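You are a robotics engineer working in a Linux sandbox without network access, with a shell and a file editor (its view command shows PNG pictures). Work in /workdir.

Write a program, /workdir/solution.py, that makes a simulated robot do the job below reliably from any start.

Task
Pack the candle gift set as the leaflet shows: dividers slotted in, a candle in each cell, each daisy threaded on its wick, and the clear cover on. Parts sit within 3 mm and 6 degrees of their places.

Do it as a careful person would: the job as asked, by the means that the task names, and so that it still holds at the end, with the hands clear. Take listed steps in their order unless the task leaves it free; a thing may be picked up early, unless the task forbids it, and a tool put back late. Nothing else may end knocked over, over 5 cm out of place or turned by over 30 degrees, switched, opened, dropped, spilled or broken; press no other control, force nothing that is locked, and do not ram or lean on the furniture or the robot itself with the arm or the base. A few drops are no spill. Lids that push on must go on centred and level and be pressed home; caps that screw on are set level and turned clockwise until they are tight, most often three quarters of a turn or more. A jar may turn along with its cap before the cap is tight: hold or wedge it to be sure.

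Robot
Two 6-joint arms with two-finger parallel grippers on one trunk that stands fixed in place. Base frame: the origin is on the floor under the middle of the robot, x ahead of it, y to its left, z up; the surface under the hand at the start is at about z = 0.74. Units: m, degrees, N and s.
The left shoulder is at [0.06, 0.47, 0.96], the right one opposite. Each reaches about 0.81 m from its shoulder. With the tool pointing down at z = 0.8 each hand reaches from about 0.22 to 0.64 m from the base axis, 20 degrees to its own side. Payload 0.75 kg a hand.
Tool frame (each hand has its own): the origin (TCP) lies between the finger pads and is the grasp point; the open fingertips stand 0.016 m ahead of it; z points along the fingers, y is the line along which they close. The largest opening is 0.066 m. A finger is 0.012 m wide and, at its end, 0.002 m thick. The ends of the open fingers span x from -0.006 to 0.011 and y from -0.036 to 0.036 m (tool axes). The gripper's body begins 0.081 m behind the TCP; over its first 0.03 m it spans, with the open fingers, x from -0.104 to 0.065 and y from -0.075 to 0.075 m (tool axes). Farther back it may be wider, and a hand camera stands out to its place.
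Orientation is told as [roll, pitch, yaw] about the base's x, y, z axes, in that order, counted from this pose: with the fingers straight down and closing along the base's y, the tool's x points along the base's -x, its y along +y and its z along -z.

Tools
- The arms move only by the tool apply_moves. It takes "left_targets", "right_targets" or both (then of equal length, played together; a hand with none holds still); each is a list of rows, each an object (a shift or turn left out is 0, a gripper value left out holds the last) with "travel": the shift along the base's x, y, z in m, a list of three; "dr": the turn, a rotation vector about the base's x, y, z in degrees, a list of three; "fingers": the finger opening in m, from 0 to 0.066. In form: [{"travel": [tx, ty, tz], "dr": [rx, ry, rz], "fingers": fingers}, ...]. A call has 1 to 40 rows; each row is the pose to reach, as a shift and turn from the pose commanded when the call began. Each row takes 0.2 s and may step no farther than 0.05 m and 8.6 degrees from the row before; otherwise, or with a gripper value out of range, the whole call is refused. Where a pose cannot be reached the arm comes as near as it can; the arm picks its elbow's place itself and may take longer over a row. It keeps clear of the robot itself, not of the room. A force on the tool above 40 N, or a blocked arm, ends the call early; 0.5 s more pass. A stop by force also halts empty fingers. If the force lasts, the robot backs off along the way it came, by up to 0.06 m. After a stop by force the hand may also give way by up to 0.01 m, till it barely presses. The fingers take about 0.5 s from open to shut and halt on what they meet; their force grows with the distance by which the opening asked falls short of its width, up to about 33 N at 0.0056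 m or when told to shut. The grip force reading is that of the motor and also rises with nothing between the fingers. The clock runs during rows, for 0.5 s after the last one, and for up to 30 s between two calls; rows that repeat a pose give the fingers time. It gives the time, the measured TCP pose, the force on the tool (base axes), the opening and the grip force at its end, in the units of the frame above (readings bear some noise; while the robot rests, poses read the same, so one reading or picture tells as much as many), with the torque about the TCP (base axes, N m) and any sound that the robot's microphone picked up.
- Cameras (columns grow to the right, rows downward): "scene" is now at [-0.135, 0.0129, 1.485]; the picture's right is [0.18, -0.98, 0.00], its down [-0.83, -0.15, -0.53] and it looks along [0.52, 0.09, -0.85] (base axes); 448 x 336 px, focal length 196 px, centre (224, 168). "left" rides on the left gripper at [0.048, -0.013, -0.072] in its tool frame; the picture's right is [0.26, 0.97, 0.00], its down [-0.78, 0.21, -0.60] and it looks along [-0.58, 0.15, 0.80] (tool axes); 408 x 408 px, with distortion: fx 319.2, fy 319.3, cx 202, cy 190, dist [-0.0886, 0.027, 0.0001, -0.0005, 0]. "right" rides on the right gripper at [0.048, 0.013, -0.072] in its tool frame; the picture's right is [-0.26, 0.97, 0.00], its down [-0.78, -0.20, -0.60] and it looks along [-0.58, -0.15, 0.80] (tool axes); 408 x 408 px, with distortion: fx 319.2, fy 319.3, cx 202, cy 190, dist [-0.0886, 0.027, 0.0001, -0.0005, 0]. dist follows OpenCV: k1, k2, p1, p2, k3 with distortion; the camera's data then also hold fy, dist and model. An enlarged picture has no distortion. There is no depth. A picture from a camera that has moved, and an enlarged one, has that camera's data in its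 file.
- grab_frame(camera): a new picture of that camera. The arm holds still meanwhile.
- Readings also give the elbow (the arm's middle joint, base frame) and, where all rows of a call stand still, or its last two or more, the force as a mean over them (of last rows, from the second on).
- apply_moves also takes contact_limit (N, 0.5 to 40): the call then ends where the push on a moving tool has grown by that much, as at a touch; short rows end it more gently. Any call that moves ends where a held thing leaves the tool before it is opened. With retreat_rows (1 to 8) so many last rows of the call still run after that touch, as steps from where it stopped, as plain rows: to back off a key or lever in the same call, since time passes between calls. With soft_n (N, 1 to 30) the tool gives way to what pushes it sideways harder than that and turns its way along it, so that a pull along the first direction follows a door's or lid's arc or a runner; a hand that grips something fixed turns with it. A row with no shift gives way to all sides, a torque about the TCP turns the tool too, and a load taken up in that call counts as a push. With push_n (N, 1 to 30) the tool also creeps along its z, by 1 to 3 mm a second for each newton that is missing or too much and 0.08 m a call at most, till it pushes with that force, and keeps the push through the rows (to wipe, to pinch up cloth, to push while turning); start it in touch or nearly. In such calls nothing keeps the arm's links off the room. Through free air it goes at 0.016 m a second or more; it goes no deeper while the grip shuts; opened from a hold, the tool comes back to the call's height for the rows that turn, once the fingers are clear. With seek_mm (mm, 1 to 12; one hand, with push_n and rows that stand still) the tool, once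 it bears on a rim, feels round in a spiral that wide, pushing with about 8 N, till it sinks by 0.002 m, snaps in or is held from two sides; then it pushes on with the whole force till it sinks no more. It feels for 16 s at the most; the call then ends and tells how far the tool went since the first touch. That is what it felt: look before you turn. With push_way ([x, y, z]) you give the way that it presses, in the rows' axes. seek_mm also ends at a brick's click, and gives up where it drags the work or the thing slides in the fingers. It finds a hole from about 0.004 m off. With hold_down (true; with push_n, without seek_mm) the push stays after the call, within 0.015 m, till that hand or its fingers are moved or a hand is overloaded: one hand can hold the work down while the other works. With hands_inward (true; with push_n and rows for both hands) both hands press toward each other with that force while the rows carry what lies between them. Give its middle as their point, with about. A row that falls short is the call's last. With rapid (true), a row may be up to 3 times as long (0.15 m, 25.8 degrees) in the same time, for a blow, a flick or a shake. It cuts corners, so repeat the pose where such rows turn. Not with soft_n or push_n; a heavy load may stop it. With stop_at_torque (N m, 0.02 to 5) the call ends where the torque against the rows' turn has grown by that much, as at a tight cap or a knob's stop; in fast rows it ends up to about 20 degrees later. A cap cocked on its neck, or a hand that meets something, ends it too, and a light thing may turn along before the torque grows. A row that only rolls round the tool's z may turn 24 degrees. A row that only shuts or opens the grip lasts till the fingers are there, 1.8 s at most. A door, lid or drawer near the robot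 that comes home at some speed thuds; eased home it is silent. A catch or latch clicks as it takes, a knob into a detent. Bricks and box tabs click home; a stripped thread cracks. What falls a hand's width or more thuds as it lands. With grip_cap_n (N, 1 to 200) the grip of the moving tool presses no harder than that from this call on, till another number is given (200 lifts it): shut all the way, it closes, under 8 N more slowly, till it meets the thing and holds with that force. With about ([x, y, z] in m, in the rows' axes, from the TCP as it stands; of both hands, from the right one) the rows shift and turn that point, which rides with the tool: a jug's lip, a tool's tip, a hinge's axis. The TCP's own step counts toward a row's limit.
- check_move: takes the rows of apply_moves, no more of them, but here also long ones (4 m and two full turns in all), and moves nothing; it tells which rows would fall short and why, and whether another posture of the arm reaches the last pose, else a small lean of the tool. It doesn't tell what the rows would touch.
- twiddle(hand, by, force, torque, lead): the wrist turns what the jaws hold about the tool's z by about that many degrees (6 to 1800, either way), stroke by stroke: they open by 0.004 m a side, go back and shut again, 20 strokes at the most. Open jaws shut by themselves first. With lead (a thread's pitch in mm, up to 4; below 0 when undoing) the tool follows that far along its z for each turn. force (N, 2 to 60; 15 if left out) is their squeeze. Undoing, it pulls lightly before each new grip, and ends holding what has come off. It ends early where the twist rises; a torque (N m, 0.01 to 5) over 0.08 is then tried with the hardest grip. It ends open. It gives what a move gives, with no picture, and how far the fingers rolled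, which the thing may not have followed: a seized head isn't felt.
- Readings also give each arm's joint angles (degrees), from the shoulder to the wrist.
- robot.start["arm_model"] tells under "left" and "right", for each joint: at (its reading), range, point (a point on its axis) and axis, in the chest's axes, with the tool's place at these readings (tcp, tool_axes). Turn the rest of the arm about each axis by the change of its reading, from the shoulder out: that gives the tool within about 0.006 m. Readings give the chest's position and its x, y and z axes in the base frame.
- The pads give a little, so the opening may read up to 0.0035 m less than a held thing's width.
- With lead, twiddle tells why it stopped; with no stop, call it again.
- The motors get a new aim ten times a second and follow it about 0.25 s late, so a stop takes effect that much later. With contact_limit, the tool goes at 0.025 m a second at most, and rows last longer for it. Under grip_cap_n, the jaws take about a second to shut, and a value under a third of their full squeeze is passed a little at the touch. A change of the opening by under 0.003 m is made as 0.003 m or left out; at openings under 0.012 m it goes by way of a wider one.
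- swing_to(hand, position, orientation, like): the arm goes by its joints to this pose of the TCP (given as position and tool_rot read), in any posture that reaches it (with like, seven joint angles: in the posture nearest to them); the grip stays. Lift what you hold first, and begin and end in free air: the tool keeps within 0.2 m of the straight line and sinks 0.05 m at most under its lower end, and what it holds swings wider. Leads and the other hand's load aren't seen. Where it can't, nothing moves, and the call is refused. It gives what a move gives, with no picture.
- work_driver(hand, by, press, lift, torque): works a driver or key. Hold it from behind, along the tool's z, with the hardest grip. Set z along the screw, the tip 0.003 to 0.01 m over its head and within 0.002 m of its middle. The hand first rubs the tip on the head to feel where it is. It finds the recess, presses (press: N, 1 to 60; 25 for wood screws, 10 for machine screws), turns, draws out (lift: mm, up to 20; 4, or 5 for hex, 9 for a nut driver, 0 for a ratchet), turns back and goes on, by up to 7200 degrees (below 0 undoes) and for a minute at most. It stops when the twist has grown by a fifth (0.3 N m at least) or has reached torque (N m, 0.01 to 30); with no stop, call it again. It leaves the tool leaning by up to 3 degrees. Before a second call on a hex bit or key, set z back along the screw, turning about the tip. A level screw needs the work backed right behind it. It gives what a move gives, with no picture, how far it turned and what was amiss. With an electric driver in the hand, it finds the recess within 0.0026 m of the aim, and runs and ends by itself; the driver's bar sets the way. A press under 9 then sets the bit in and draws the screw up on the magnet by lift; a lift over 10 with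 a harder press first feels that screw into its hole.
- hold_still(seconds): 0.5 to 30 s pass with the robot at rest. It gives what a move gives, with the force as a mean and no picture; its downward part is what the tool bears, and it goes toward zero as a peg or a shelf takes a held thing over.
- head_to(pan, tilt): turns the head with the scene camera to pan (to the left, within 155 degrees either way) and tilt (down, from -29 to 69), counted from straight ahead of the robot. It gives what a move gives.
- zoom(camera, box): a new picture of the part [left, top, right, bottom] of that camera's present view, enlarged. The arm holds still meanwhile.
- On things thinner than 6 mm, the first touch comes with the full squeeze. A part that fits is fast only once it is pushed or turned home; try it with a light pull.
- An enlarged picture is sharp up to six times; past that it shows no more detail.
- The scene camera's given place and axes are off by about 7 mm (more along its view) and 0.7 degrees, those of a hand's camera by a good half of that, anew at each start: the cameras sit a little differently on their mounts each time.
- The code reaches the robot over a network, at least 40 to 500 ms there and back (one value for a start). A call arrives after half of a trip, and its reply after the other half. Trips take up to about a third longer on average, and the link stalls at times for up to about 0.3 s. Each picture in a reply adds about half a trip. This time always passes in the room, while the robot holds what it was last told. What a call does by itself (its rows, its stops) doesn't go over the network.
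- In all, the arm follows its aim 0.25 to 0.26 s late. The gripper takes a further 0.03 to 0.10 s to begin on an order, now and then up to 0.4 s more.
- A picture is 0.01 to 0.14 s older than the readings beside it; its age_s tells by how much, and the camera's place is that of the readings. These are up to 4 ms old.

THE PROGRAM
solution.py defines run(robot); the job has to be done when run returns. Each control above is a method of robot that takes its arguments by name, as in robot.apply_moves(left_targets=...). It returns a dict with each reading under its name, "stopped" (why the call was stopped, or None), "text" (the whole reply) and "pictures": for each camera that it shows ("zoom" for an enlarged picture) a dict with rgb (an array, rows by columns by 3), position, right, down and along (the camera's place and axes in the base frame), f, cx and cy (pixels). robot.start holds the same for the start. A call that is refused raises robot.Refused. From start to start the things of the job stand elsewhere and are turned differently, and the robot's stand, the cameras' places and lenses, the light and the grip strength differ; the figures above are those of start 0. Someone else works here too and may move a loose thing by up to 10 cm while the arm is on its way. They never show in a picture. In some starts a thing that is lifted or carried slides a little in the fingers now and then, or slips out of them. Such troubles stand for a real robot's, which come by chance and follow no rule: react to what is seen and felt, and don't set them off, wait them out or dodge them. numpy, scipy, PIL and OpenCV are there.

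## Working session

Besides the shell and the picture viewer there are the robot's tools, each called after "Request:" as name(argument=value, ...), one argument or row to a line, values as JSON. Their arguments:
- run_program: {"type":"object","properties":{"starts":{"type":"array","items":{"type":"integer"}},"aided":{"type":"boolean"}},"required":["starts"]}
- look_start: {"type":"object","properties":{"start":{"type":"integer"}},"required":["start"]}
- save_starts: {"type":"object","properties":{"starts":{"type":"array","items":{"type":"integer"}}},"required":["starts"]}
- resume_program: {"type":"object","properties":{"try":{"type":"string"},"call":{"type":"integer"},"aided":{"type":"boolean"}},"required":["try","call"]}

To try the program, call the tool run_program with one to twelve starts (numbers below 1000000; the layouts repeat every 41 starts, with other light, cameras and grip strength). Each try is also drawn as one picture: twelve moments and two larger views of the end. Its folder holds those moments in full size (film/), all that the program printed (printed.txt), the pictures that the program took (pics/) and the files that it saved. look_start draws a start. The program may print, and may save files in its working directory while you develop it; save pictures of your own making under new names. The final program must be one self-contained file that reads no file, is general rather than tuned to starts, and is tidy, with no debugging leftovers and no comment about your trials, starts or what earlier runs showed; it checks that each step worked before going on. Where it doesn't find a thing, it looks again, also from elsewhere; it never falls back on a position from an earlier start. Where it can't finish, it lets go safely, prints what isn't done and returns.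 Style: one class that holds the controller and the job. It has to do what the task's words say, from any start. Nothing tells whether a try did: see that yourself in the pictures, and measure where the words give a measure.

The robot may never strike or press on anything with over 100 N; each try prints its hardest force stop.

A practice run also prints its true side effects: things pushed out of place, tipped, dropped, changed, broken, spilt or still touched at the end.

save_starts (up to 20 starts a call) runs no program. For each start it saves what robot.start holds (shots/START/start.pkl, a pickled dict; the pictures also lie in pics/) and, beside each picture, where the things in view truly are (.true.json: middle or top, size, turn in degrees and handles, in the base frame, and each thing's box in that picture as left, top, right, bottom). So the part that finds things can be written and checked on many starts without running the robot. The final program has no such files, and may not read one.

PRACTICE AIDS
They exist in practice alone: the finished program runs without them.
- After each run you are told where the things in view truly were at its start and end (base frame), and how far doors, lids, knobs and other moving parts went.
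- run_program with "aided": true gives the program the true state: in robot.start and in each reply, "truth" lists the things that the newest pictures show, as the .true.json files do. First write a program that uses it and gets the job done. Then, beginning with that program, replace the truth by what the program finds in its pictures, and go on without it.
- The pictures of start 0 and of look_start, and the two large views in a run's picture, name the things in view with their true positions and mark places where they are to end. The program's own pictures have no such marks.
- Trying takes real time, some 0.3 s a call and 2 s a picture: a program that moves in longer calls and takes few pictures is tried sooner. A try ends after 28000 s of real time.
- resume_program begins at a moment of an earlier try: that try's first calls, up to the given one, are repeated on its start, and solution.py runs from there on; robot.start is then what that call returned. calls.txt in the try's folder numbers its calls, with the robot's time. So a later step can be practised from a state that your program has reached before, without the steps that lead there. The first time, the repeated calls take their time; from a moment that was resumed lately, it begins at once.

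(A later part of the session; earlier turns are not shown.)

Request:
run_program(
  starts=[1,2,3,4,5,6,7,8,9,10,11,12],
  aided=true,
)

```text
start 1: the program ran to its end; ended at 7 s after 9 calls; force stops 0; side effects: none; picture: runs/005_start1/film.png
truly, at the start (base frame, m): long divider middle [0.406, 0.18, 0.766], turned -90.0 degrees; short divider middle [0.365, 0.335, 0.766], turned -90.0 degrees; short divider middle [0.365, 0.18, 0.766], turned -90.0 degrees; short divider middle [0.365, 0.025, 0.766], turned -90.0 degrees; ivory tulip candle middle [0.483, -0.175, 0.783], turned -10.0 degrees; orange wax daisy middle [0.306, 0.426, 0.753], turned -7.0 degrees; ivory tulip candle middle [0.571, -0.061, 0.783], turned -25.0 degrees; teal wax daisy middle [0.313, 0.307, 0.753], turned -25.0 degrees; ivory tulip candle middle [0.567, -0.162, 0.783], turned 14.0 degrees; lilac tulip candle middle [0.326, -0.053, 0.783], turned 169.0 degrees; lilac tulip candle middle [0.399, -0.211, 0.783], turned 149.0 degrees; ivory tulip candle middle [0.41, -0.012, 0.783], turned 118.0 degrees; pink wax daisy middle [0.558, 0.381, 0.753], turned 57.0 degrees; ivory tulip candle middle [0.343, -0.114, 0.783], turned 2.0 degrees; teal wax daisy middle [0.295, 0.088, 0.753], turned -113.0 degrees; ivory tulip candle middle [0.498, -0.037, 0.783], turned 90.0 degrees
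truly, at the end (base frame, m): long divider middle [0.406, 0.18, 0.766], turned -90.0 degrees; short divider middle [0.365, 0.335, 0.766], turned -90.0 degrees; short divider middle [0.365, 0.18, 0.766], turned -90.0 degrees; short divider middle [0.365, 0.025, 0.766], turned -90.0 degrees; ivory tulip candle middle [0.483, -0.175, 0.783], turned -10.0 degrees; ivory tulip candle middle [0.571, -0.061, 0.783], turned -25.0 degrees; teal wax daisy middle [0.313, 0.307, 0.753], turned -25.0 degrees; ivory tulip candle middle [0.567, -0.162, 0.783], turned 14.0 degrees; lilac tulip candle middle [0.326, -0.053, 0.783], turned 169.0 degrees; lilac tulip candle middle [0.399, -0.211, 0.783], turned 149.0 degrees; ivory tulip candle middle [0.41, -0.012, 0.783], turned 118.0 degrees; pink wax daisy middle [0.558, 0.381, 0.753], turned 57.0 degrees; ivory tulip candle middle [0.343, -0.114, 0.783], turned 2.0 degrees; teal wax daisy middle [0.295, 0.088, 0.753], turned -113.0 degrees; ivory tulip candle middle [0.498, -0.037, 0.783], turned 90.0 degrees; orange wax daisy middle [0.3, 0.011, 0.753], turned -4.0 degrees
right cmd [ 0.36 -0.42  1.12] [0, 0, 0] -> [0.36, -0.4196, 1.1184] [0.4, 1.1, 0.0] F [-2.1, -0.1, -4.4] open 0.066 0.0 None
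left cmd [0.36 0.45 1.12] [0, 0, 0] -> [0.3629, 0.4502, 1.1171] [-0.2, 0.8, 0.1] F [1.2, -0.6, -2.3] open 0.066 0.1 None

start 2: the program ran to its end; ended at 7 s after 9 calls; force stops 0; side effects: none; picture: runs/005_start2/film.png
truly, at the start (base frame, m): long divider middle [0.356, 0.23, 0.766], turned -90.0 degrees; short divider middle [0.315, 0.385, 0.766], turned -90.0 degrees; short divider middle [0.315, 0.23, 0.766], turned -90.0 degrees; short divider middle [0.315, 0.075, 0.766], turned -90.0 degrees; ivory tulip candle middle [0.528, 0.03, 0.783], turned -90.0 degrees; orange wax daisy middle [0.397, 0.407, 0.753], turned 40.0 degrees; ivory tulip candle middle [0.55, -0.083, 0.783], turned 163.0 degrees; teal wax daisy middle [0.268, 0.32, 0.753], turned -90.0 degrees; ivory tulip candle middle [0.519, -0.156, 0.783], turned 81.0 degrees; pink wax daisy middle [0.268, 0.26, 0.753], turned -90.0 degrees; lilac tulip candle middle [0.45, 0.03, 0.783], turned -90.0 degrees; lilac tulip candle middle [0.45, -0.048, 0.783], turned -90.0 degrees; ivory tulip candle middle [0.376, 0.042, 0.783], turned -103.0 degrees; pink wax daisy middle [0.268, 0.2, 0.753], turned -90.0 degrees; ivory tulip candle middle [0.327, -0.058, 0.783], turned -170.0 degrees; teal wax daisy middle [0.268, 0.14, 0.753], turned -90.0 degrees
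truly, at the end (base frame, m): long divider middle [0.356, 0.23, 0.766], turned -90.0 degrees; short divider middle [0.315, 0.385, 0.766], turned -90.0 degrees; short divider middle [0.315, 0.23, 0.766], turned -90.0 degrees; short divider middle [0.315, 0.075, 0.766], turned -90.0 degrees; ivory tulip candle middle [0.528, 0.03, 0.783], turned -90.0 degrees; orange wax daisy middle [0.397, 0.407, 0.753], turned 40.0 degrees; ivory tulip candle middle [0.55, -0.083, 0.783], turned 163.0 degrees; teal wax daisy middle [0.268, 0.32, 0.753], turned -90.0 degrees; ivory tulip candle middle [0.519, -0.156, 0.783], turned 81.0 degrees; pink wax daisy middle [0.268, 0.26, 0.753], turned -90.0 degrees; lilac tulip candle middle [0.45, 0.03, 0.783], turned -90.0 degrees; lilac tulip candle middle [0.45, -0.048, 0.783], turned -90.0 degrees; ivory tulip candle middle [0.376, 0.042, 0.783], turned -103.0 degrees; pink wax daisy middle [0.268, 0.2, 0.753], turned -90.0 degrees; ivory tulip candle middle [0.327, -0.058, 0.783], turned -170.0 degrees; teal wax daisy middle [0.268, 0.14, 0.753], turned -90.0 degrees
right cmd [ 0.36 -0.42  1.12] [0, 0, 0] -> [0.3571, -0.422, 1.114] [0.3, 1.3, -0.2] F [0.9, 0.0, -2.3] open 0.0659 0.0 None
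left cmd [0.36 0.45 1.12] [0, 0, 0] -> [0.3616, 0.447, 1.1162] [-0.5, 1.0, 0.2] F [0.6, -0.1, -3.0] open 0.0659 0.0 None

start 3: the program ran to its end; ended at 8 s after 9 calls; force stops 0; side effects: none; picture: runs/005_start3/film.png
truly, at the start (base frame, m): long divider middle [0.406, 0.13, 0.766], turned -90.0 degrees; short divider middle [0.365, 0.285, 0.766], turned -90.0 degrees; short divider middle [0.365, 0.13, 0.766], turned -90.0 degrees; short divider middle [0.365, -0.025, 0.766], turned -90.0 degrees; ivory tulip candle middle [0.53, -0.268, 0.783], turned 131.0 degrees; ivory tulip candle middle [0.32, -0.153, 0.783], turned 167.0 degrees; teal wax daisy middle [0.307, 0.098, 0.753], turned 118.0 degrees; ivory tulip candle middle [0.609, -0.317, 0.758], turned 4.0 degrees; pink wax daisy middle [0.423, 0.332, 0.753], turned 127.0 degrees; lilac tulip candle middle [0.486, -0.089, 0.783], turned -4.0 degrees; lilac tulip candle middle [0.555, -0.148, 0.783], turned 38.0 degrees; ivory tulip candle middle [0.428, -0.324, 0.759], turned 10.0 degrees; pink wax daisy middle [0.321, 0.325, 0.753], turned -136.0 degrees; ivory tulip candle middle [0.578, -0.07, 0.783], turned 145.0 degrees; teal wax daisy middle [0.33, 0.15, 0.753], turned 70.0 degrees; ivory tulip candle middle [0.411, -0.115, 0.783], turned -19.0 degrees
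truly, at the end (base frame, m): long divider middle [0.406, 0.13, 0.766], turned -90.0 degrees; short divider middle [0.365, 0.285, 0.766], turned -90.0 degrees; short divider middle [0.365, 0.13, 0.766], turned -90.0 degrees; short divider middle [0.365, -0.025, 0.766], turned -90.0 degrees; ivory tulip candle middle [0.53, -0.268, 0.783], turned 131.0 degrees; ivory tulip candle middle [0.32, -0.153, 0.783], turned 167.0 degrees; teal wax daisy middle [0.307, 0.098, 0.753], turned 118.0 degrees; ivory tulip candle middle [0.609, -0.317, 0.758], turned 4.0 degrees; pink wax daisy middle [0.423, 0.332, 0.753], turned 127.0 degrees; lilac tulip candle middle [0.486, -0.089, 0.783], turned -4.0 degrees; lilac tulip candle middle [0.555, -0.148, 0.783], turned 38.0 degrees; ivory tulip candle middle [0.428, -0.324, 0.759], turned 10.0 degrees; pink wax daisy middle [0.321, 0.325, 0.753], turned -136.0 degrees; ivory tulip candle middle [0.578, -0.07, 0.783], turned 145.0 degrees; teal wax daisy middle [0.33, 0.15, 0.753], turned 70.0 degrees; ivory tulip candle middle [0.411, -0.115, 0.783], turned -19.0 degrees
right cmd [ 0.36 -0.42  1.12] [0, 0, 0] -> [0.3653, -0.4176, 1.1192] [0.1, 0.2, -0.1] F [4.4, 0.9, 0.9] open 0.066 0.1 None
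left cmd [0.36 0.45 1.12] [0, 0, 0] -> [0.3607, 0.4498, 1.1203] [-0.8, 1.1, 0.2] F [-0.5, -0.2, -2.2] open 0.066 0.1 None

start 4: the program ran to its end; ended at 9 s after 9 calls; force stops 0; side effects: none; picture: runs/005_start4/film.png
truly, at the start (base frame, m): long divider middle [0.406, 0.18, 0.766], turned -90.0 degrees; short divider middle [0.365, 0.335, 0.766], turned -90.0 degrees; short divider middle [0.365, 0.18, 0.766], turned -90.0 degrees; short divider middle [0.365, 0.025, 0.766], turned -90.0 degrees; ivory tulip candle middle [0.578, -0.02, 0.783], turned -90.0 degrees; ivory tulip candle middle [0.58, -0.149, 0.783], turned -65.0 degrees; teal wax daisy middle [0.297, 0.162, 0.753], turned 93.0 degrees; ivory tulip candle middle [0.299, -0.07, 0.783], turned 172.0 degrees; lilac tulip candle middle [0.482, -0.065, 0.783], turned 80.0 degrees; lilac tulip candle middle [0.382, -0.159, 0.783], turned 84.0 degrees; ivory tulip candle middle [0.451, -0.186, 0.783], turned 59.0 degrees; ivory tulip candle middle [0.422, -0.02, 0.783], turned -90.0 degrees; teal wax daisy middle [0.319, 0.048, 0.753], turned 119.0 degrees; ivory tulip candle middle [0.422, -0.098, 0.783], turned -90.0 degrees; orange wax daisy middle [0.51, -0.118, 0.753], turned 92.0 degrees; clear cover middle [0.517, 0.55, 0.799], turned -38.0 degrees
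truly, at the end (base frame, m): long divider middle [0.406, 0.18, 0.766], turned -90.0 degrees; short divider middle [0.365, 0.335, 0.766], turned -90.0 degrees; short divider middle [0.365, 0.18, 0.766], turned -90.0 degrees; short divider middle [0.365, 0.025, 0.766], turned -90.0 degrees; ivory tulip candle middle [0.578, -0.02, 0.783], turned -90.0 degrees; ivory tulip candle middle [0.58, -0.149, 0.783], turned -65.0 degrees; teal wax daisy middle [0.297, 0.162, 0.753], turned 93.0 degrees; ivory tulip candle middle [0.299, -0.07, 0.783], turned 172.0 degrees; lilac tulip candle middle [0.482, -0.065, 0.783], turned 80.0 degrees; lilac tulip candle middle [0.382, -0.159, 0.783], turned 84.0 degrees; ivory tulip candle middle [0.451, -0.186, 0.783], turned 59.0 degrees; pink wax daisy middle [0.476, -0.004, 0.753], turned -128.0 degrees; ivory tulip candle middle [0.422, -0.02, 0.783], turned -90.0 degrees; teal wax daisy middle [0.319, 0.048, 0.753], turned 119.0 degrees; ivory tulip candle middle [0.422, -0.098, 0.783], turned -90.0 degrees; orange wax daisy middle [0.51, -0.118, 0.753], turned 92.0 degrees
right cmd [ 0.36 -0.42  1.12] [0, 0, 0] -> [0.3624, -0.419, 1.1211] [0.5, 0.8, -0.2] F [-0.7, -1.0, -3.2] open 0.066 0.1 None
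left cmd [0.36 0.45 1.12] [0, 0, 0] -> [0.3597, 0.4498, 1.1178] [-0.5, 0.9, 0.1] F [-1.2, -0.7, -4.0] open 0.066 0.2 None

start 5: the program ran to its end; ended at 7 s after 9 calls; force stops 0; side effects: none; picture: runs/005_start5/film.png
truly, at the start (base frame, m): long divider middle [0.406, 0.28, 0.766], turned -90.0 degrees; short divider middle [0.365, 0.435, 0.766], turned -90.0 degrees; short divider middle [0.365, 0.28, 0.766], turned -90.0 degrees; short divider middle [0.365, 0.125, 0.766], turned -90.0 degrees; ivory tulip candle middle [0.587, 0.059, 0.783], turned 75.0 degrees; ivory tulip candle middle [0.481, 0.013, 0.783], turned 57.0 degrees; teal wax daisy middle [0.423, 0.47, 0.753], turned 32.0 degrees; ivory tulip candle middle [0.581, -0.109, 0.783], turned -90.0 degrees; pink wax daisy middle [0.31, 0.438, 0.753], turned 137.0 degrees; lilac tulip candle middle [0.59, -0.01, 0.783], turned 109.0 degrees; lilac tulip candle middle [0.324, -0.006, 0.783], turned -113.0 degrees; ivory tulip candle middle [0.499, -0.12, 0.784], turned -139.0 degrees; pink wax daisy middle [0.3, 0.551, 0.753], turned 127.0 degrees; ivory tulip candle middle [0.422, 0.08, 0.783], turned -90.0 degrees; teal wax daisy middle [0.294, 0.179, 0.753], turned 150.0 degrees; ivory tulip candle middle [0.404, -0.053, 0.783], turned 21.0 degrees
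truly, at the end (base frame, m): long divider middle [0.406, 0.28, 0.766], turned -90.0 degrees; short divider middle [0.365, 0.435, 0.766], turned -90.0 degrees; short divider middle [0.365, 0.28, 0.766], turned -90.0 degrees; short divider middle [0.365, 0.125, 0.766], turned -90.0 degrees; ivory tulip candle middle [0.587, 0.059, 0.783], turned 75.0 degrees; ivory tulip candle middle [0.481, 0.013, 0.783], turned 57.0 degrees; teal wax daisy middle [0.423, 0.47, 0.753], turned 32.0 degrees; ivory tulip candle middle [0.581, -0.109, 0.783], turned -90.0 degrees; pink wax daisy middle [0.31, 0.438, 0.753], turned 137.0 degrees; lilac tulip candle middle [0.59, -0.01, 0.783], turned 109.0 degrees; lilac tulip candle middle [0.324, -0.006, 0.783], turned -113.0 degrees; ivory tulip candle middle [0.499, -0.12, 0.784], turned -139.0 degrees; pink wax daisy middle [0.3, 0.551, 0.753], turned 127.0 degrees; ivory tulip candle middle [0.422, 0.08, 0.783], turned -90.0 degrees; teal wax daisy middle [0.294, 0.179, 0.753], turned 150.0 degrees; ivory tulip candle middle [0.404, -0.053, 0.783], turned 21.0 degrees
right cmd [ 0.36 -0.42  1.12] [0, 0, 0] -> [0.3601, -0.4173, 1.1173] [0.3, 1.0, -0.1] F [0.7, -0.2, -3.3] open 0.066 0.2 None
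left cmd [0.36 0.45 1.12] [0, 0, 0] -> [0.3608, 0.4502, 1.1197] [-0.5, 0.3, 0.0] F [-3.5, 1.0, -3.1] open 0.066 0.1 None

start 6: the program ran to its end; ended at 6 s after 9 calls; force stops 0; side effects: none; picture: runs/005_start6/film.png
truly, at the start (base frame, m): long divider middle [0.406, 0.18, 0.766], turned -90.0 degrees; short divider middle [0.365, 0.335, 0.766], turned -90.0 degrees; short divider middle [0.365, 0.18, 0.766], turned -90.0 degrees; short divider middle [0.365, 0.025, 0.766], turned -90.0 degrees; ivory tulip candle middle [0.567, -0.036, 0.783], turned 87.0 degrees; orange wax daisy middle [0.288, 0.327, 0.751], turned 93.0 degrees; ivory tulip candle middle [0.503, -0.096, 0.783], turned -165.0 degrees; teal wax daisy middle [0.411, 0.389, 0.753], turned 176.0 degrees; ivory tulip candle middle [0.638, -0.249, 0.759], turned -148.0 degrees; pink wax daisy middle [0.331, -0.041, 0.753], turned -25.0 degrees; lilac tulip candle middle [0.404, -0.195, 0.783], turned -2.0 degrees; lilac tulip candle middle [0.406, -0.111, 0.783], turned -51.0 degrees; ivory tulip candle middle [0.605, -0.109, 0.783], turned 147.0 degrees; pink wax daisy middle [0.305, 0.192, 0.753], turned -54.0 degrees; ivory tulip candle middle [0.41, -0.033, 0.783], turned -68.0 degrees; teal wax daisy middle [0.337, -0.124, 0.753], turned 131.0 degrees
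truly, at the end (base frame, m): long divider middle [0.406, 0.18, 0.766], turned -90.0 degrees; short divider middle [0.365, 0.335, 0.766], turned -90.0 degrees; short divider middle [0.365, 0.18, 0.766], turned -90.0 degrees; short divider middle [0.365, 0.025, 0.766], turned -90.0 degrees; ivory tulip candle middle [0.567, -0.036, 0.783], turned 87.0 degrees; orange wax daisy middle [0.288, 0.327, 0.751], turned 93.0 degrees; ivory tulip candle middle [0.503, -0.096, 0.783], turned -165.0 degrees; teal wax daisy middle [0.411, 0.389, 0.753], turned 176.0 degrees; ivory tulip candle middle [0.638, -0.249, 0.759], turned -148.0 degrees; pink wax daisy middle [0.331, -0.041, 0.753], turned -25.0 degrees; lilac tulip candle middle [0.404, -0.195, 0.783], turned -2.0 degrees; lilac tulip candle middle [0.406, -0.111, 0.783], turned -51.0 degrees; ivory tulip candle middle [0.605, -0.109, 0.783], turned 147.0 degrees; pink wax daisy middle [0.305, 0.192, 0.753], turned -54.0 degrees; ivory tulip candle middle [0.41, -0.033, 0.783], turned -68.0 degrees; teal wax daisy middle [0.337, -0.124, 0.753], turned 131.0 degrees
right cmd [ 0.36 -0.42  1.12] [0, 0, 0] -> [0.3629, -0.4192, 1.1172] [0.3, 1.2, -0.1] F [0.2, -0.5, -3.8] open 0.066 0.1 None
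left cmd [0.36 0.45 1.12] [0, 0, 0] -> [0.363, 0.4485, 1.1153] [-0.6, 0.8, 0.2] F [0.8, -0.1, -3.8] open 0.066 0.1 None

start 7: the program ran to its end; ended at 9 s after 9 calls; force stops 0; side effects: none; picture: runs/005_start7/film.png
truly, at the start (base frame, m): long divider middle [0.406, 0.13, 0.766], turned -90.0 degrees; short divider middle [0.365, 0.285, 0.766], turned -90.0 degrees; short divider middle [0.365, 0.13, 0.766], turned -90.0 degrees; short divider middle [0.365, -0.025, 0.766], turned -90.0 degrees; ivory tulip candle middle [0.578, -0.07, 0.783], turned -90.0 degrees; ivory tulip candle middle [0.578, -0.148, 0.783], turned -90.0 degrees; teal wax daisy middle [0.289, 0.106, 0.752], turned 70.0 degrees; ivory tulip candle middle [0.605, -0.232, 0.783], turned -116.0 degrees; pink wax daisy middle [0.316, 0.33, 0.753], turned -22.0 degrees; lilac tulip candle middle [0.485, -0.08, 0.783], turned -155.0 degrees; lilac tulip candle middle [0.5, -0.148, 0.783], turned -90.0 degrees; ivory tulip candle middle [0.528, -0.267, 0.783], turned -72.0 degrees; pink wax daisy middle [0.313, -0.115, 0.753], turned 68.0 degrees; ivory tulip candle middle [0.4, -0.08, 0.783], turned -91.0 degrees; teal wax daisy middle [0.403, -0.216, 0.753], turned 29.0 degrees; ivory tulip candle middle [0.441, -0.151, 0.783], turned 4.0 degrees
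truly, at the end (base frame, m): long divider middle [0.406, 0.13, 0.766], turned -90.0 degrees; short divider middle [0.365, 0.285, 0.766], turned -90.0 degrees; short divider middle [0.365, 0.13, 0.766], turned -90.0 degrees; short divider middle [0.365, -0.025, 0.766], turned -90.0 degrees; ivory tulip candle middle [0.578, -0.07, 0.783], turned -90.0 degrees; ivory tulip candle middle [0.578, -0.148, 0.783], turned -90.0 degrees; teal wax daisy middle [0.289, 0.106, 0.752], turned 70.0 degrees; ivory tulip candle middle [0.605, -0.232, 0.783], turned -116.0 degrees; pink wax daisy middle [0.316, 0.33, 0.753], turned -22.0 degrees; lilac tulip candle middle [0.485, -0.08, 0.783], turned -155.0 degrees; lilac tulip candle middle [0.5, -0.148, 0.783], turned -90.0 degrees; ivory tulip candle middle [0.528, -0.267, 0.783], turned -72.0 degrees; pink wax daisy middle [0.313, -0.115, 0.753], turned 68.0 degrees; ivory tulip candle middle [0.4, -0.08, 0.783], turned -91.0 degrees; teal wax daisy middle [0.403, -0.216, 0.753], turned 29.0 degrees; ivory tulip candle middle [0.441, -0.151, 0.783], turned 4.0 degrees
right cmd [ 0.36 -0.42  1.12] [0, 0, 0] -> [0.3627, -0.419, 1.1155] [0.3, 1.0, 0.0] F [1.4, 0.7, -2.1] open 0.0659 0.1 None
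left cmd [0.36 0.45 1.12] [0, 0, 0] -> [0.3588, 0.449, 1.121] [-0.8, 0.7, 0.1] F [-2.5, 0.0, -3.1] open 0.0659 0.1 None

start 8: the program ran to its end; ended at 8 s after 9 calls; force stops 0; side effects: none; picture: runs/005_start8/film.png
truly, at the start (base frame, m): long divider middle [0.406, 0.18, 0.766], turned -90.0 degrees; short divider middle [0.365, 0.335, 0.766], turned -90.0 degrees; short divider middle [0.365, 0.18, 0.766], turned -90.0 degrees; short divider middle [0.365, 0.025, 0.766], turned -90.0 degrees; ivory tulip candle middle [0.525, 0.002, 0.783], turned 180.0 degrees; orange wax daisy middle [0.425, 0.354, 0.753], turned 64.0 degrees; ivory tulip candle middle [0.571, -0.085, 0.783], turned -136.0 degrees; teal wax daisy middle [0.294, 0.197, 0.753], turned 15.0 degrees; ivory tulip candle middle [0.648, -0.165, 0.759], turned -75.0 degrees; pink wax daisy middle [0.329, 0.386, 0.753], turned -3.0 degrees; lilac tulip candle middle [0.513, -0.217, 0.783], turned 86.0 degrees; lilac tulip candle middle [0.5, -0.098, 0.783], turned -90.0 degrees; ivory tulip candle middle [0.453, -0.173, 0.783], turned -172.0 degrees; pink wax daisy middle [0.324, -0.027, 0.753], turned -175.0 degrees; ivory tulip candle middle [0.422, -0.02, 0.783], turned -90.0 degrees; teal wax daisy middle [0.366, -0.158, 0.753], turned 127.0 degrees
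truly, at the end (base frame, m): long divider middle [0.406, 0.18, 0.766], turned -90.0 degrees; short divider middle [0.365, 0.335, 0.766], turned -90.0 degrees; short divider middle [0.365, 0.18, 0.766], turned -90.0 degrees; short divider middle [0.365, 0.025, 0.766], turned -90.0 degrees; ivory tulip candle middle [0.525, 0.002, 0.783], turned 180.0 degrees; orange wax daisy middle [0.425, 0.354, 0.753], turned 64.0 degrees; ivory tulip candle middle [0.571, -0.085, 0.783], turned -136.0 degrees; teal wax daisy middle [0.294, 0.197, 0.753], turned 15.0 degrees; ivory tulip candle middle [0.648, -0.165, 0.759], turned -75.0 degrees; lilac tulip candle middle [0.513, -0.217, 0.783], turned 86.0 degrees; lilac tulip candle middle [0.5, -0.098, 0.783], turned -90.0 degrees; ivory tulip candle middle [0.453, -0.173, 0.783], turned -172.0 degrees; pink wax daisy middle [0.324, -0.027, 0.753], turned -175.0 degrees; ivory tulip candle middle [0.422, -0.02, 0.783], turned -90.0 degrees; teal wax daisy middle [0.366, -0.158, 0.753], turned 127.0 degrees; ivory tulip candle middle [0.423, -0.085, 0.783], turned -130.0 degrees
right cmd [ 0.36 -0.42  1.12] [0, 0, 0] -> [0.3596, -0.4202, 1.1211] [0.8, 0.3, -0.1] F [-4.4, -1.1, -3.5] open 0.0661 0.0 None
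left cmd [0.36 0.45 1.12] [0, 0, 0] -> [0.3599, 0.4503, 1.1194] [-0.5, 1.0, 0.2] F [-0.4, 0.4, -2.3] open 0.0661 0.1 None

start 9: the program ran to its end; ended at 8 s after 9 calls; force stops 0; side effects: none; picture: runs/005_start9/film.png
truly, at the start (base frame, m): long divider middle [0.406, 0.18, 0.766], turned -90.0 degrees; short divider middle [0.365, 0.335, 0.766], turned -90.0 degrees; short divider middle [0.365, 0.18, 0.766], turned -90.0 degrees; short divider middle [0.365, 0.025, 0.766], turned -90.0 degrees; ivory tulip candle middle [0.41, -0.092, 0.783], turned 110.0 degrees; orange wax daisy middle [0.307, 0.254, 0.753], turned -52.0 degrees; ivory tulip candle middle [0.61, -0.095, 0.783], turned -21.0 degrees; teal wax daisy middle [0.411, 0.336, 0.753], turned 5.0 degrees; ivory tulip candle middle [0.575, -0.267, 0.759], turned -23.0 degrees; pink wax daisy middle [0.41, 0.384, 0.753], turned -84.0 degrees; lilac tulip candle middle [0.38, -0.174, 0.783], turned 97.0 degrees; lilac tulip candle middle [0.446, -0.012, 0.783], turned -35.0 degrees; ivory tulip candle middle [0.311, -0.075, 0.783], turned -30.0 degrees; pink wax daisy middle [0.314, 0.39, 0.753], turned -82.0 degrees; ivory tulip candle middle [0.308, 0.173, 0.783], turned 74.0 degrees; teal wax daisy middle [0.309, 0.039, 0.753], turned 26.0 degrees
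truly, at the end (base frame, m): long divider middle [0.406, 0.18, 0.766], turned -90.0 degrees; short divider middle [0.365, 0.335, 0.766], turned -90.0 degrees; short divider middle [0.365, 0.18, 0.766], turned -90.0 degrees; short divider middle [0.365, 0.025, 0.766], turned -90.0 degrees; ivory tulip candle middle [0.41, -0.092, 0.783], turned 110.0 degrees; orange wax daisy middle [0.307, 0.254, 0.753], turned -52.0 degrees; ivory tulip candle middle [0.61, -0.095, 0.783], turned -21.0 degrees; teal wax daisy middle [0.411, 0.336, 0.753], turned 5.0 degrees; ivory tulip candle middle [0.575, -0.267, 0.759], turned -23.0 degrees; pink wax daisy middle [0.41, 0.384, 0.753], turned -84.0 degrees; lilac tulip candle middle [0.38, -0.174, 0.783], turned 97.0 degrees; lilac tulip candle middle [0.446, -0.012, 0.783], turned -35.0 degrees; ivory tulip candle middle [0.311, -0.075, 0.783], turned -30.0 degrees; pink wax daisy middle [0.314, 0.39, 0.753], turned -82.0 degrees; ivory tulip candle middle [0.308, 0.173, 0.783], turned 74.0 degrees; teal wax daisy middle [0.309, 0.039, 0.753], turned 26.0 degrees
right cmd [ 0.36 -0.42  1.12] [0, 0, 0] -> [0.3604, -0.4202, 1.1199] [0.7, 0.8, 0.0] F [-2.1, -0.7, -3.5] open 0.0659 0.0 None
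left cmd [0.36 0.45 1.12] [0, 0, 0] -> [0.3604, 0.451, 1.1201] [-0.7, 0.1, 0.1] F [-3.9, -0.1, -4.5] open 0.0659 0.0 None

start 10: the program ran to its end; ended at 6 s after 9 calls; force stops 0; side effects: none; picture: runs/005_start10/film.png
truly, at the start (base frame, m): long divider middle [0.406, 0.08, 0.766], turned -90.0 degrees; short divider middle [0.365, 0.235, 0.766], turned -90.0 degrees; short divider middle [0.365, 0.08, 0.766], turned -90.0 degrees; short divider middle [0.365, -0.075, 0.766], turned -90.0 degrees; ivory tulip candle middle [0.578, -0.12, 0.783], turned -90.0 degrees; orange wax daisy middle [0.295, 0.003, 0.753], turned -69.0 degrees; ivory tulip candle middle [0.578, -0.198, 0.783], turned -90.0 degrees; teal wax daisy middle [0.592, 0.266, 0.753], turned 136.0 degrees; ivory tulip candle middle [0.61, -0.291, 0.783], turned 19.0 degrees; lilac tulip candle middle [0.5, -0.12, 0.783], turned -90.0 degrees; lilac tulip candle middle [0.515, -0.23, 0.783], turned 152.0 degrees; ivory tulip candle middle [0.5, -0.318, 0.783], turned -91.0 degrees; pink wax daisy middle [0.313, 0.165, 0.753], turned -111.0 degrees; ivory tulip candle middle [0.422, -0.12, 0.783], turned -90.0 degrees; teal wax daisy middle [0.393, -0.18, 0.753], turned 35.0 degrees; ivory tulip candle middle [0.376, -0.282, 0.783], turned -41.0 degrees
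truly, at the end (base frame, m): long divider middle [0.406, 0.08, 0.766], turned -90.0 degrees; short divider middle [0.365, 0.235, 0.766], turned -90.0 degrees; short divider middle [0.365, 0.08, 0.766], turned -90.0 degrees; short divider middle [0.365, -0.075, 0.766], turned -90.0 degrees; ivory tulip candle middle [0.578, -0.12, 0.783], turned -90.0 degrees; orange wax daisy middle [0.295, 0.003, 0.753], turned -69.0 degrees; ivory tulip candle middle [0.578, -0.198, 0.783], turned -90.0 degrees; teal wax daisy middle [0.592, 0.266, 0.753], turned 136.0 degrees; ivory tulip candle middle [0.61, -0.291, 0.783], turned 19.0 degrees; lilac tulip candle middle [0.5, -0.12, 0.783], turned -90.0 degrees; lilac tulip candle middle [0.515, -0.23, 0.783], turned 152.0 degrees; ivory tulip candle middle [0.5, -0.318, 0.783], turned -91.0 degrees; pink wax daisy middle [0.313, 0.165, 0.753], turned -111.0 degrees; ivory tulip candle middle [0.422, -0.12, 0.783], turned -90.0 degrees; teal wax daisy middle [0.393, -0.18, 0.753], turned 35.0 degrees; ivory tulip candle middle [0.376, -0.282, 0.783], turned -41.0 degrees
right cmd [ 0.36 -0.42  1.12] [0, 0, 0] -> [0.3634, -0.419, 1.1144] [-0.1, 1.2, -0.1] F [1.4, 0.1, -2.5] open 0.066 0.2 None
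left cmd [0.36 0.45 1.12] [0, 0, 0] -> [0.3621, 0.449, 1.1194] [-0.6, 1.0, 0.2] F [0.8, -0.3, -3.4] open 0.066 0.0 None

start 11: the program ran to its end; ended at 7 s after 9 calls; force stops 0; side effects: none; picture: runs/005_start11/film.png
truly, at the start (base frame, m): long divider middle [0.406, 0.08, 0.766], turned -90.0 degrees; short divider middle [0.365, 0.235, 0.766], turned -90.0 degrees; short divider middle [0.365, 0.08, 0.766], turned -90.0 degrees; short divider middle [0.365, -0.075, 0.766], turned -90.0 degrees; ivory tulip candle middle [0.609, -0.207, 0.783], turned -59.0 degrees; orange wax daisy middle [0.301, 0.007, 0.753], turned -82.0 degrees; ivory tulip candle middle [0.306, -0.213, 0.783], turned -13.0 degrees; teal wax daisy middle [0.557, 0.244, 0.753], turned -120.0 degrees; ivory tulip candle middle [0.663, -0.313, 0.758], turned 105.0 degrees; pink wax daisy middle [0.318, 0.11, 0.753], turned -90.0 degrees; lilac tulip candle middle [0.5, -0.12, 0.783], turned -90.0 degrees; lilac tulip candle middle [0.406, -0.187, 0.783], turned -180.0 degrees; ivory tulip candle middle [0.515, -0.281, 0.783], turned 86.0 degrees; pink wax daisy middle [0.318, 0.05, 0.753], turned -90.0 degrees; ivory tulip candle middle [0.5, -0.19, 0.783], turned 148.0 degrees; teal wax daisy middle [0.312, -0.155, 0.753], turned 88.0 degrees
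truly, at the end (base frame, m): long divider middle [0.406, 0.08, 0.766], turned -90.0 degrees; short divider middle [0.365, 0.235, 0.766], turned -90.0 degrees; short divider middle [0.365, 0.08, 0.766], turned -90.0 degrees; short divider middle [0.365, -0.075, 0.766], turned -90.0 degrees; ivory tulip candle middle [0.609, -0.207, 0.783], turned -59.0 degrees; orange wax daisy middle [0.301, 0.007, 0.753], turned -82.0 degrees; ivory tulip candle middle [0.306, -0.213, 0.783], turned -13.0 degrees; teal wax daisy middle [0.557, 0.244, 0.753], turned -120.0 degrees; ivory tulip candle middle [0.663, -0.313, 0.758], turned 105.0 degrees; pink wax daisy middle [0.318, 0.11, 0.753], turned -90.0 degrees; lilac tulip candle middle [0.5, -0.12, 0.783], turned -90.0 degrees; lilac tulip candle middle [0.406, -0.187, 0.783], turned -180.0 degrees; ivory tulip candle middle [0.515, -0.281, 0.783], turned 86.0 degrees; pink wax daisy middle [0.318, 0.05, 0.753], turned -90.0 degrees; ivory tulip candle middle [0.5, -0.19, 0.783], turned 148.0 degrees; teal wax daisy middle [0.312, -0.155, 0.753], turned 88.0 degrees
right cmd [ 0.36 -0.42  1.12] [0, 0, 0] -> [0.3614, -0.4182, 1.1133] [0.1, 1.0, -0.2] F [1.0, -1.0, -2.1] open 0.0659 0.0 None
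left cmd [0.36 0.45 1.12] [0, 0, 0] -> [0.3593, 0.4497, 1.1207] [-0.7, 1.1, 0.1] F [0.1, 0.7, -3.2] open 0.0659 0.0 None

start 12: the program ran to its end; ended at 6 s after 9 calls; force stops 0; side effects: none; picture: runs/005_start12/film.png
truly, at the start (base frame, m): long divider middle [0.406, 0.18, 0.766], turned -90.0 degrees; short divider middle [0.365, 0.335, 0.766], turned -90.0 degrees; short divider middle [0.365, 0.18, 0.766], turned -90.0 degrees; short divider middle [0.365, 0.025, 0.766], turned -90.0 degrees; ivory tulip candle middle [0.521, -0.163, 0.783], turned 91.0 degrees; ivory tulip candle middle [0.571, -0.077, 0.783], turned -59.0 degrees; teal wax daisy middle [0.299, 0.135, 0.753], turned -135.0 degrees; ivory tulip candle middle [0.585, -0.155, 0.783], turned 69.0 degrees; lilac tulip candle middle [0.5, -0.02, 0.783], turned -90.0 degrees; lilac tulip candle middle [0.5, -0.098, 0.783], turned -90.0 degrees; ivory tulip candle middle [0.391, -0.208, 0.783], turned 36.0 degrees; pink wax daisy middle [0.306, 0.399, 0.753], turned -47.0 degrees; ivory tulip candle middle [0.422, -0.02, 0.783], turned -90.0 degrees; teal wax daisy middle [0.319, -0.111, 0.753], turned -4.0 degrees; ivory tulip candle middle [0.415, -0.132, 0.783], turned -38.0 degrees; orange wax daisy middle [0.307, -0.033, 0.753], turned 168.0 degrees
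truly, at the end (base frame, m): long divider middle [0.406, 0.18, 0.766], turned -90.0 degrees; short divider middle [0.365, 0.335, 0.766], turned -90.0 degrees; short divider middle [0.365, 0.18, 0.766], turned -90.0 degrees; short divider middle [0.365, 0.025, 0.766], turned -90.0 degrees; ivory tulip candle middle [0.521, -0.163, 0.783], turned 91.0 degrees; ivory tulip candle middle [0.571, -0.077, 0.783], turned -59.0 degrees; teal wax daisy middle [0.299, 0.135, 0.753], turned -135.0 degrees; ivory tulip candle middle [0.585, -0.155, 0.783], turned 69.0 degrees; lilac tulip candle middle [0.5, -0.02, 0.783], turned -90.0 degrees; lilac tulip candle middle [0.5, -0.098, 0.783], turned -90.0 degrees; ivory tulip candle middle [0.391, -0.208, 0.783], turned 36.0 degrees; pink wax daisy middle [0.306, 0.399, 0.753], turned -47.0 degrees; ivory tulip candle middle [0.422, -0.02, 0.783], turned -90.0 degrees; teal wax daisy middle [0.319, -0.111, 0.753], turned -4.0 degrees; ivory tulip candle middle [0.415, -0.132, 0.783], turned -38.0 degrees; orange wax daisy middle [0.307, -0.033, 0.753], turned 168.0 degrees
right cmd [ 0.36 -0.42  1.12] [0, 0, 0] -> [0.3608, -0.4189, 1.1165] [0.1, 0.7, 0.0] F [0.7, 0.5, -3.7] open 0.066 0.1 None
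left cmd [0.36 0.45 1.12] [0, 0, 0] -> [0.3582, 0.4509, 1.1209] [-0.7, 0.3, -0.1] F [-4.8, 0.3, -3.3] open 0.066 0.0 None
```

```bash
cd /workdir; python3 - <<'E'
from PIL import Image
import glob,pickle
M=Image.new('RGB',(448*4,250*3));L=Image.new('RGB',(448*4,336*3))
for k,s in enumerate(range(1,13)):
    fs=sorted(glob.glob(f'runs/005_start{s}/0*.pkl'))
    ds=[pickle.load(open(f,'rb')) for f in fs]
    M.paste(Image.fromarray(ds[1]['pictures']['zoom']['rgb'][20:270]),((k%4)*448,(k//4)*250))
    L.paste(Image.fromarray(ds[2]['pictures']['zoom']['rgb']),((k%4)*448,(k//4)*336))
    th={}
    for d in ds:
        for x in d['truth']: th[(x['name'],tuple(x['centre']))]=x
    print(s,len(th),[ (x['name'][:10],x['centre'],x['yaw'],x['tilt']) for x in th.values() if x['tilt']>0 or 'tray' in x['name'] or 'cover' in x['name']])
M.save('tmp/a.png');L.save('tmp/b.png')
E
```

```text
1 18 []
2 16 []
3 17 [('ivory tuli', [0.609, -0.317, 0.758], 4.0, 80), ('ivory tuli', [0.428, -0.324, 0.759], 10.0, 80)]
4 19 [('clear cove', [0.517, 0.55, 0.799], -38.0, 0)]
5 17 [('ivory tuli', [0.499, -0.12, 0.784], -139.0, 3)]
6 16 [('orange wax', [0.288, 0.327, 0.751], 93.0, 33), ('ivory tuli', [0.638, -0.249, 0.759], -148.0, 80)]
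7 17 [('teal wax d', [0.289, 0.106, 0.752], 70.0, 38)]
8 17 [('ivory tuli', [0.648, -0.165, 0.759], -75.0, 80)]
9 16 [('ivory tuli', [0.575, -0.267, 0.759], -23.0, 80)]
10 17 []
11 16 [('ivory tuli', [0.663, -0.313, 0.758], 105.0, 80)]
12 18 []
```

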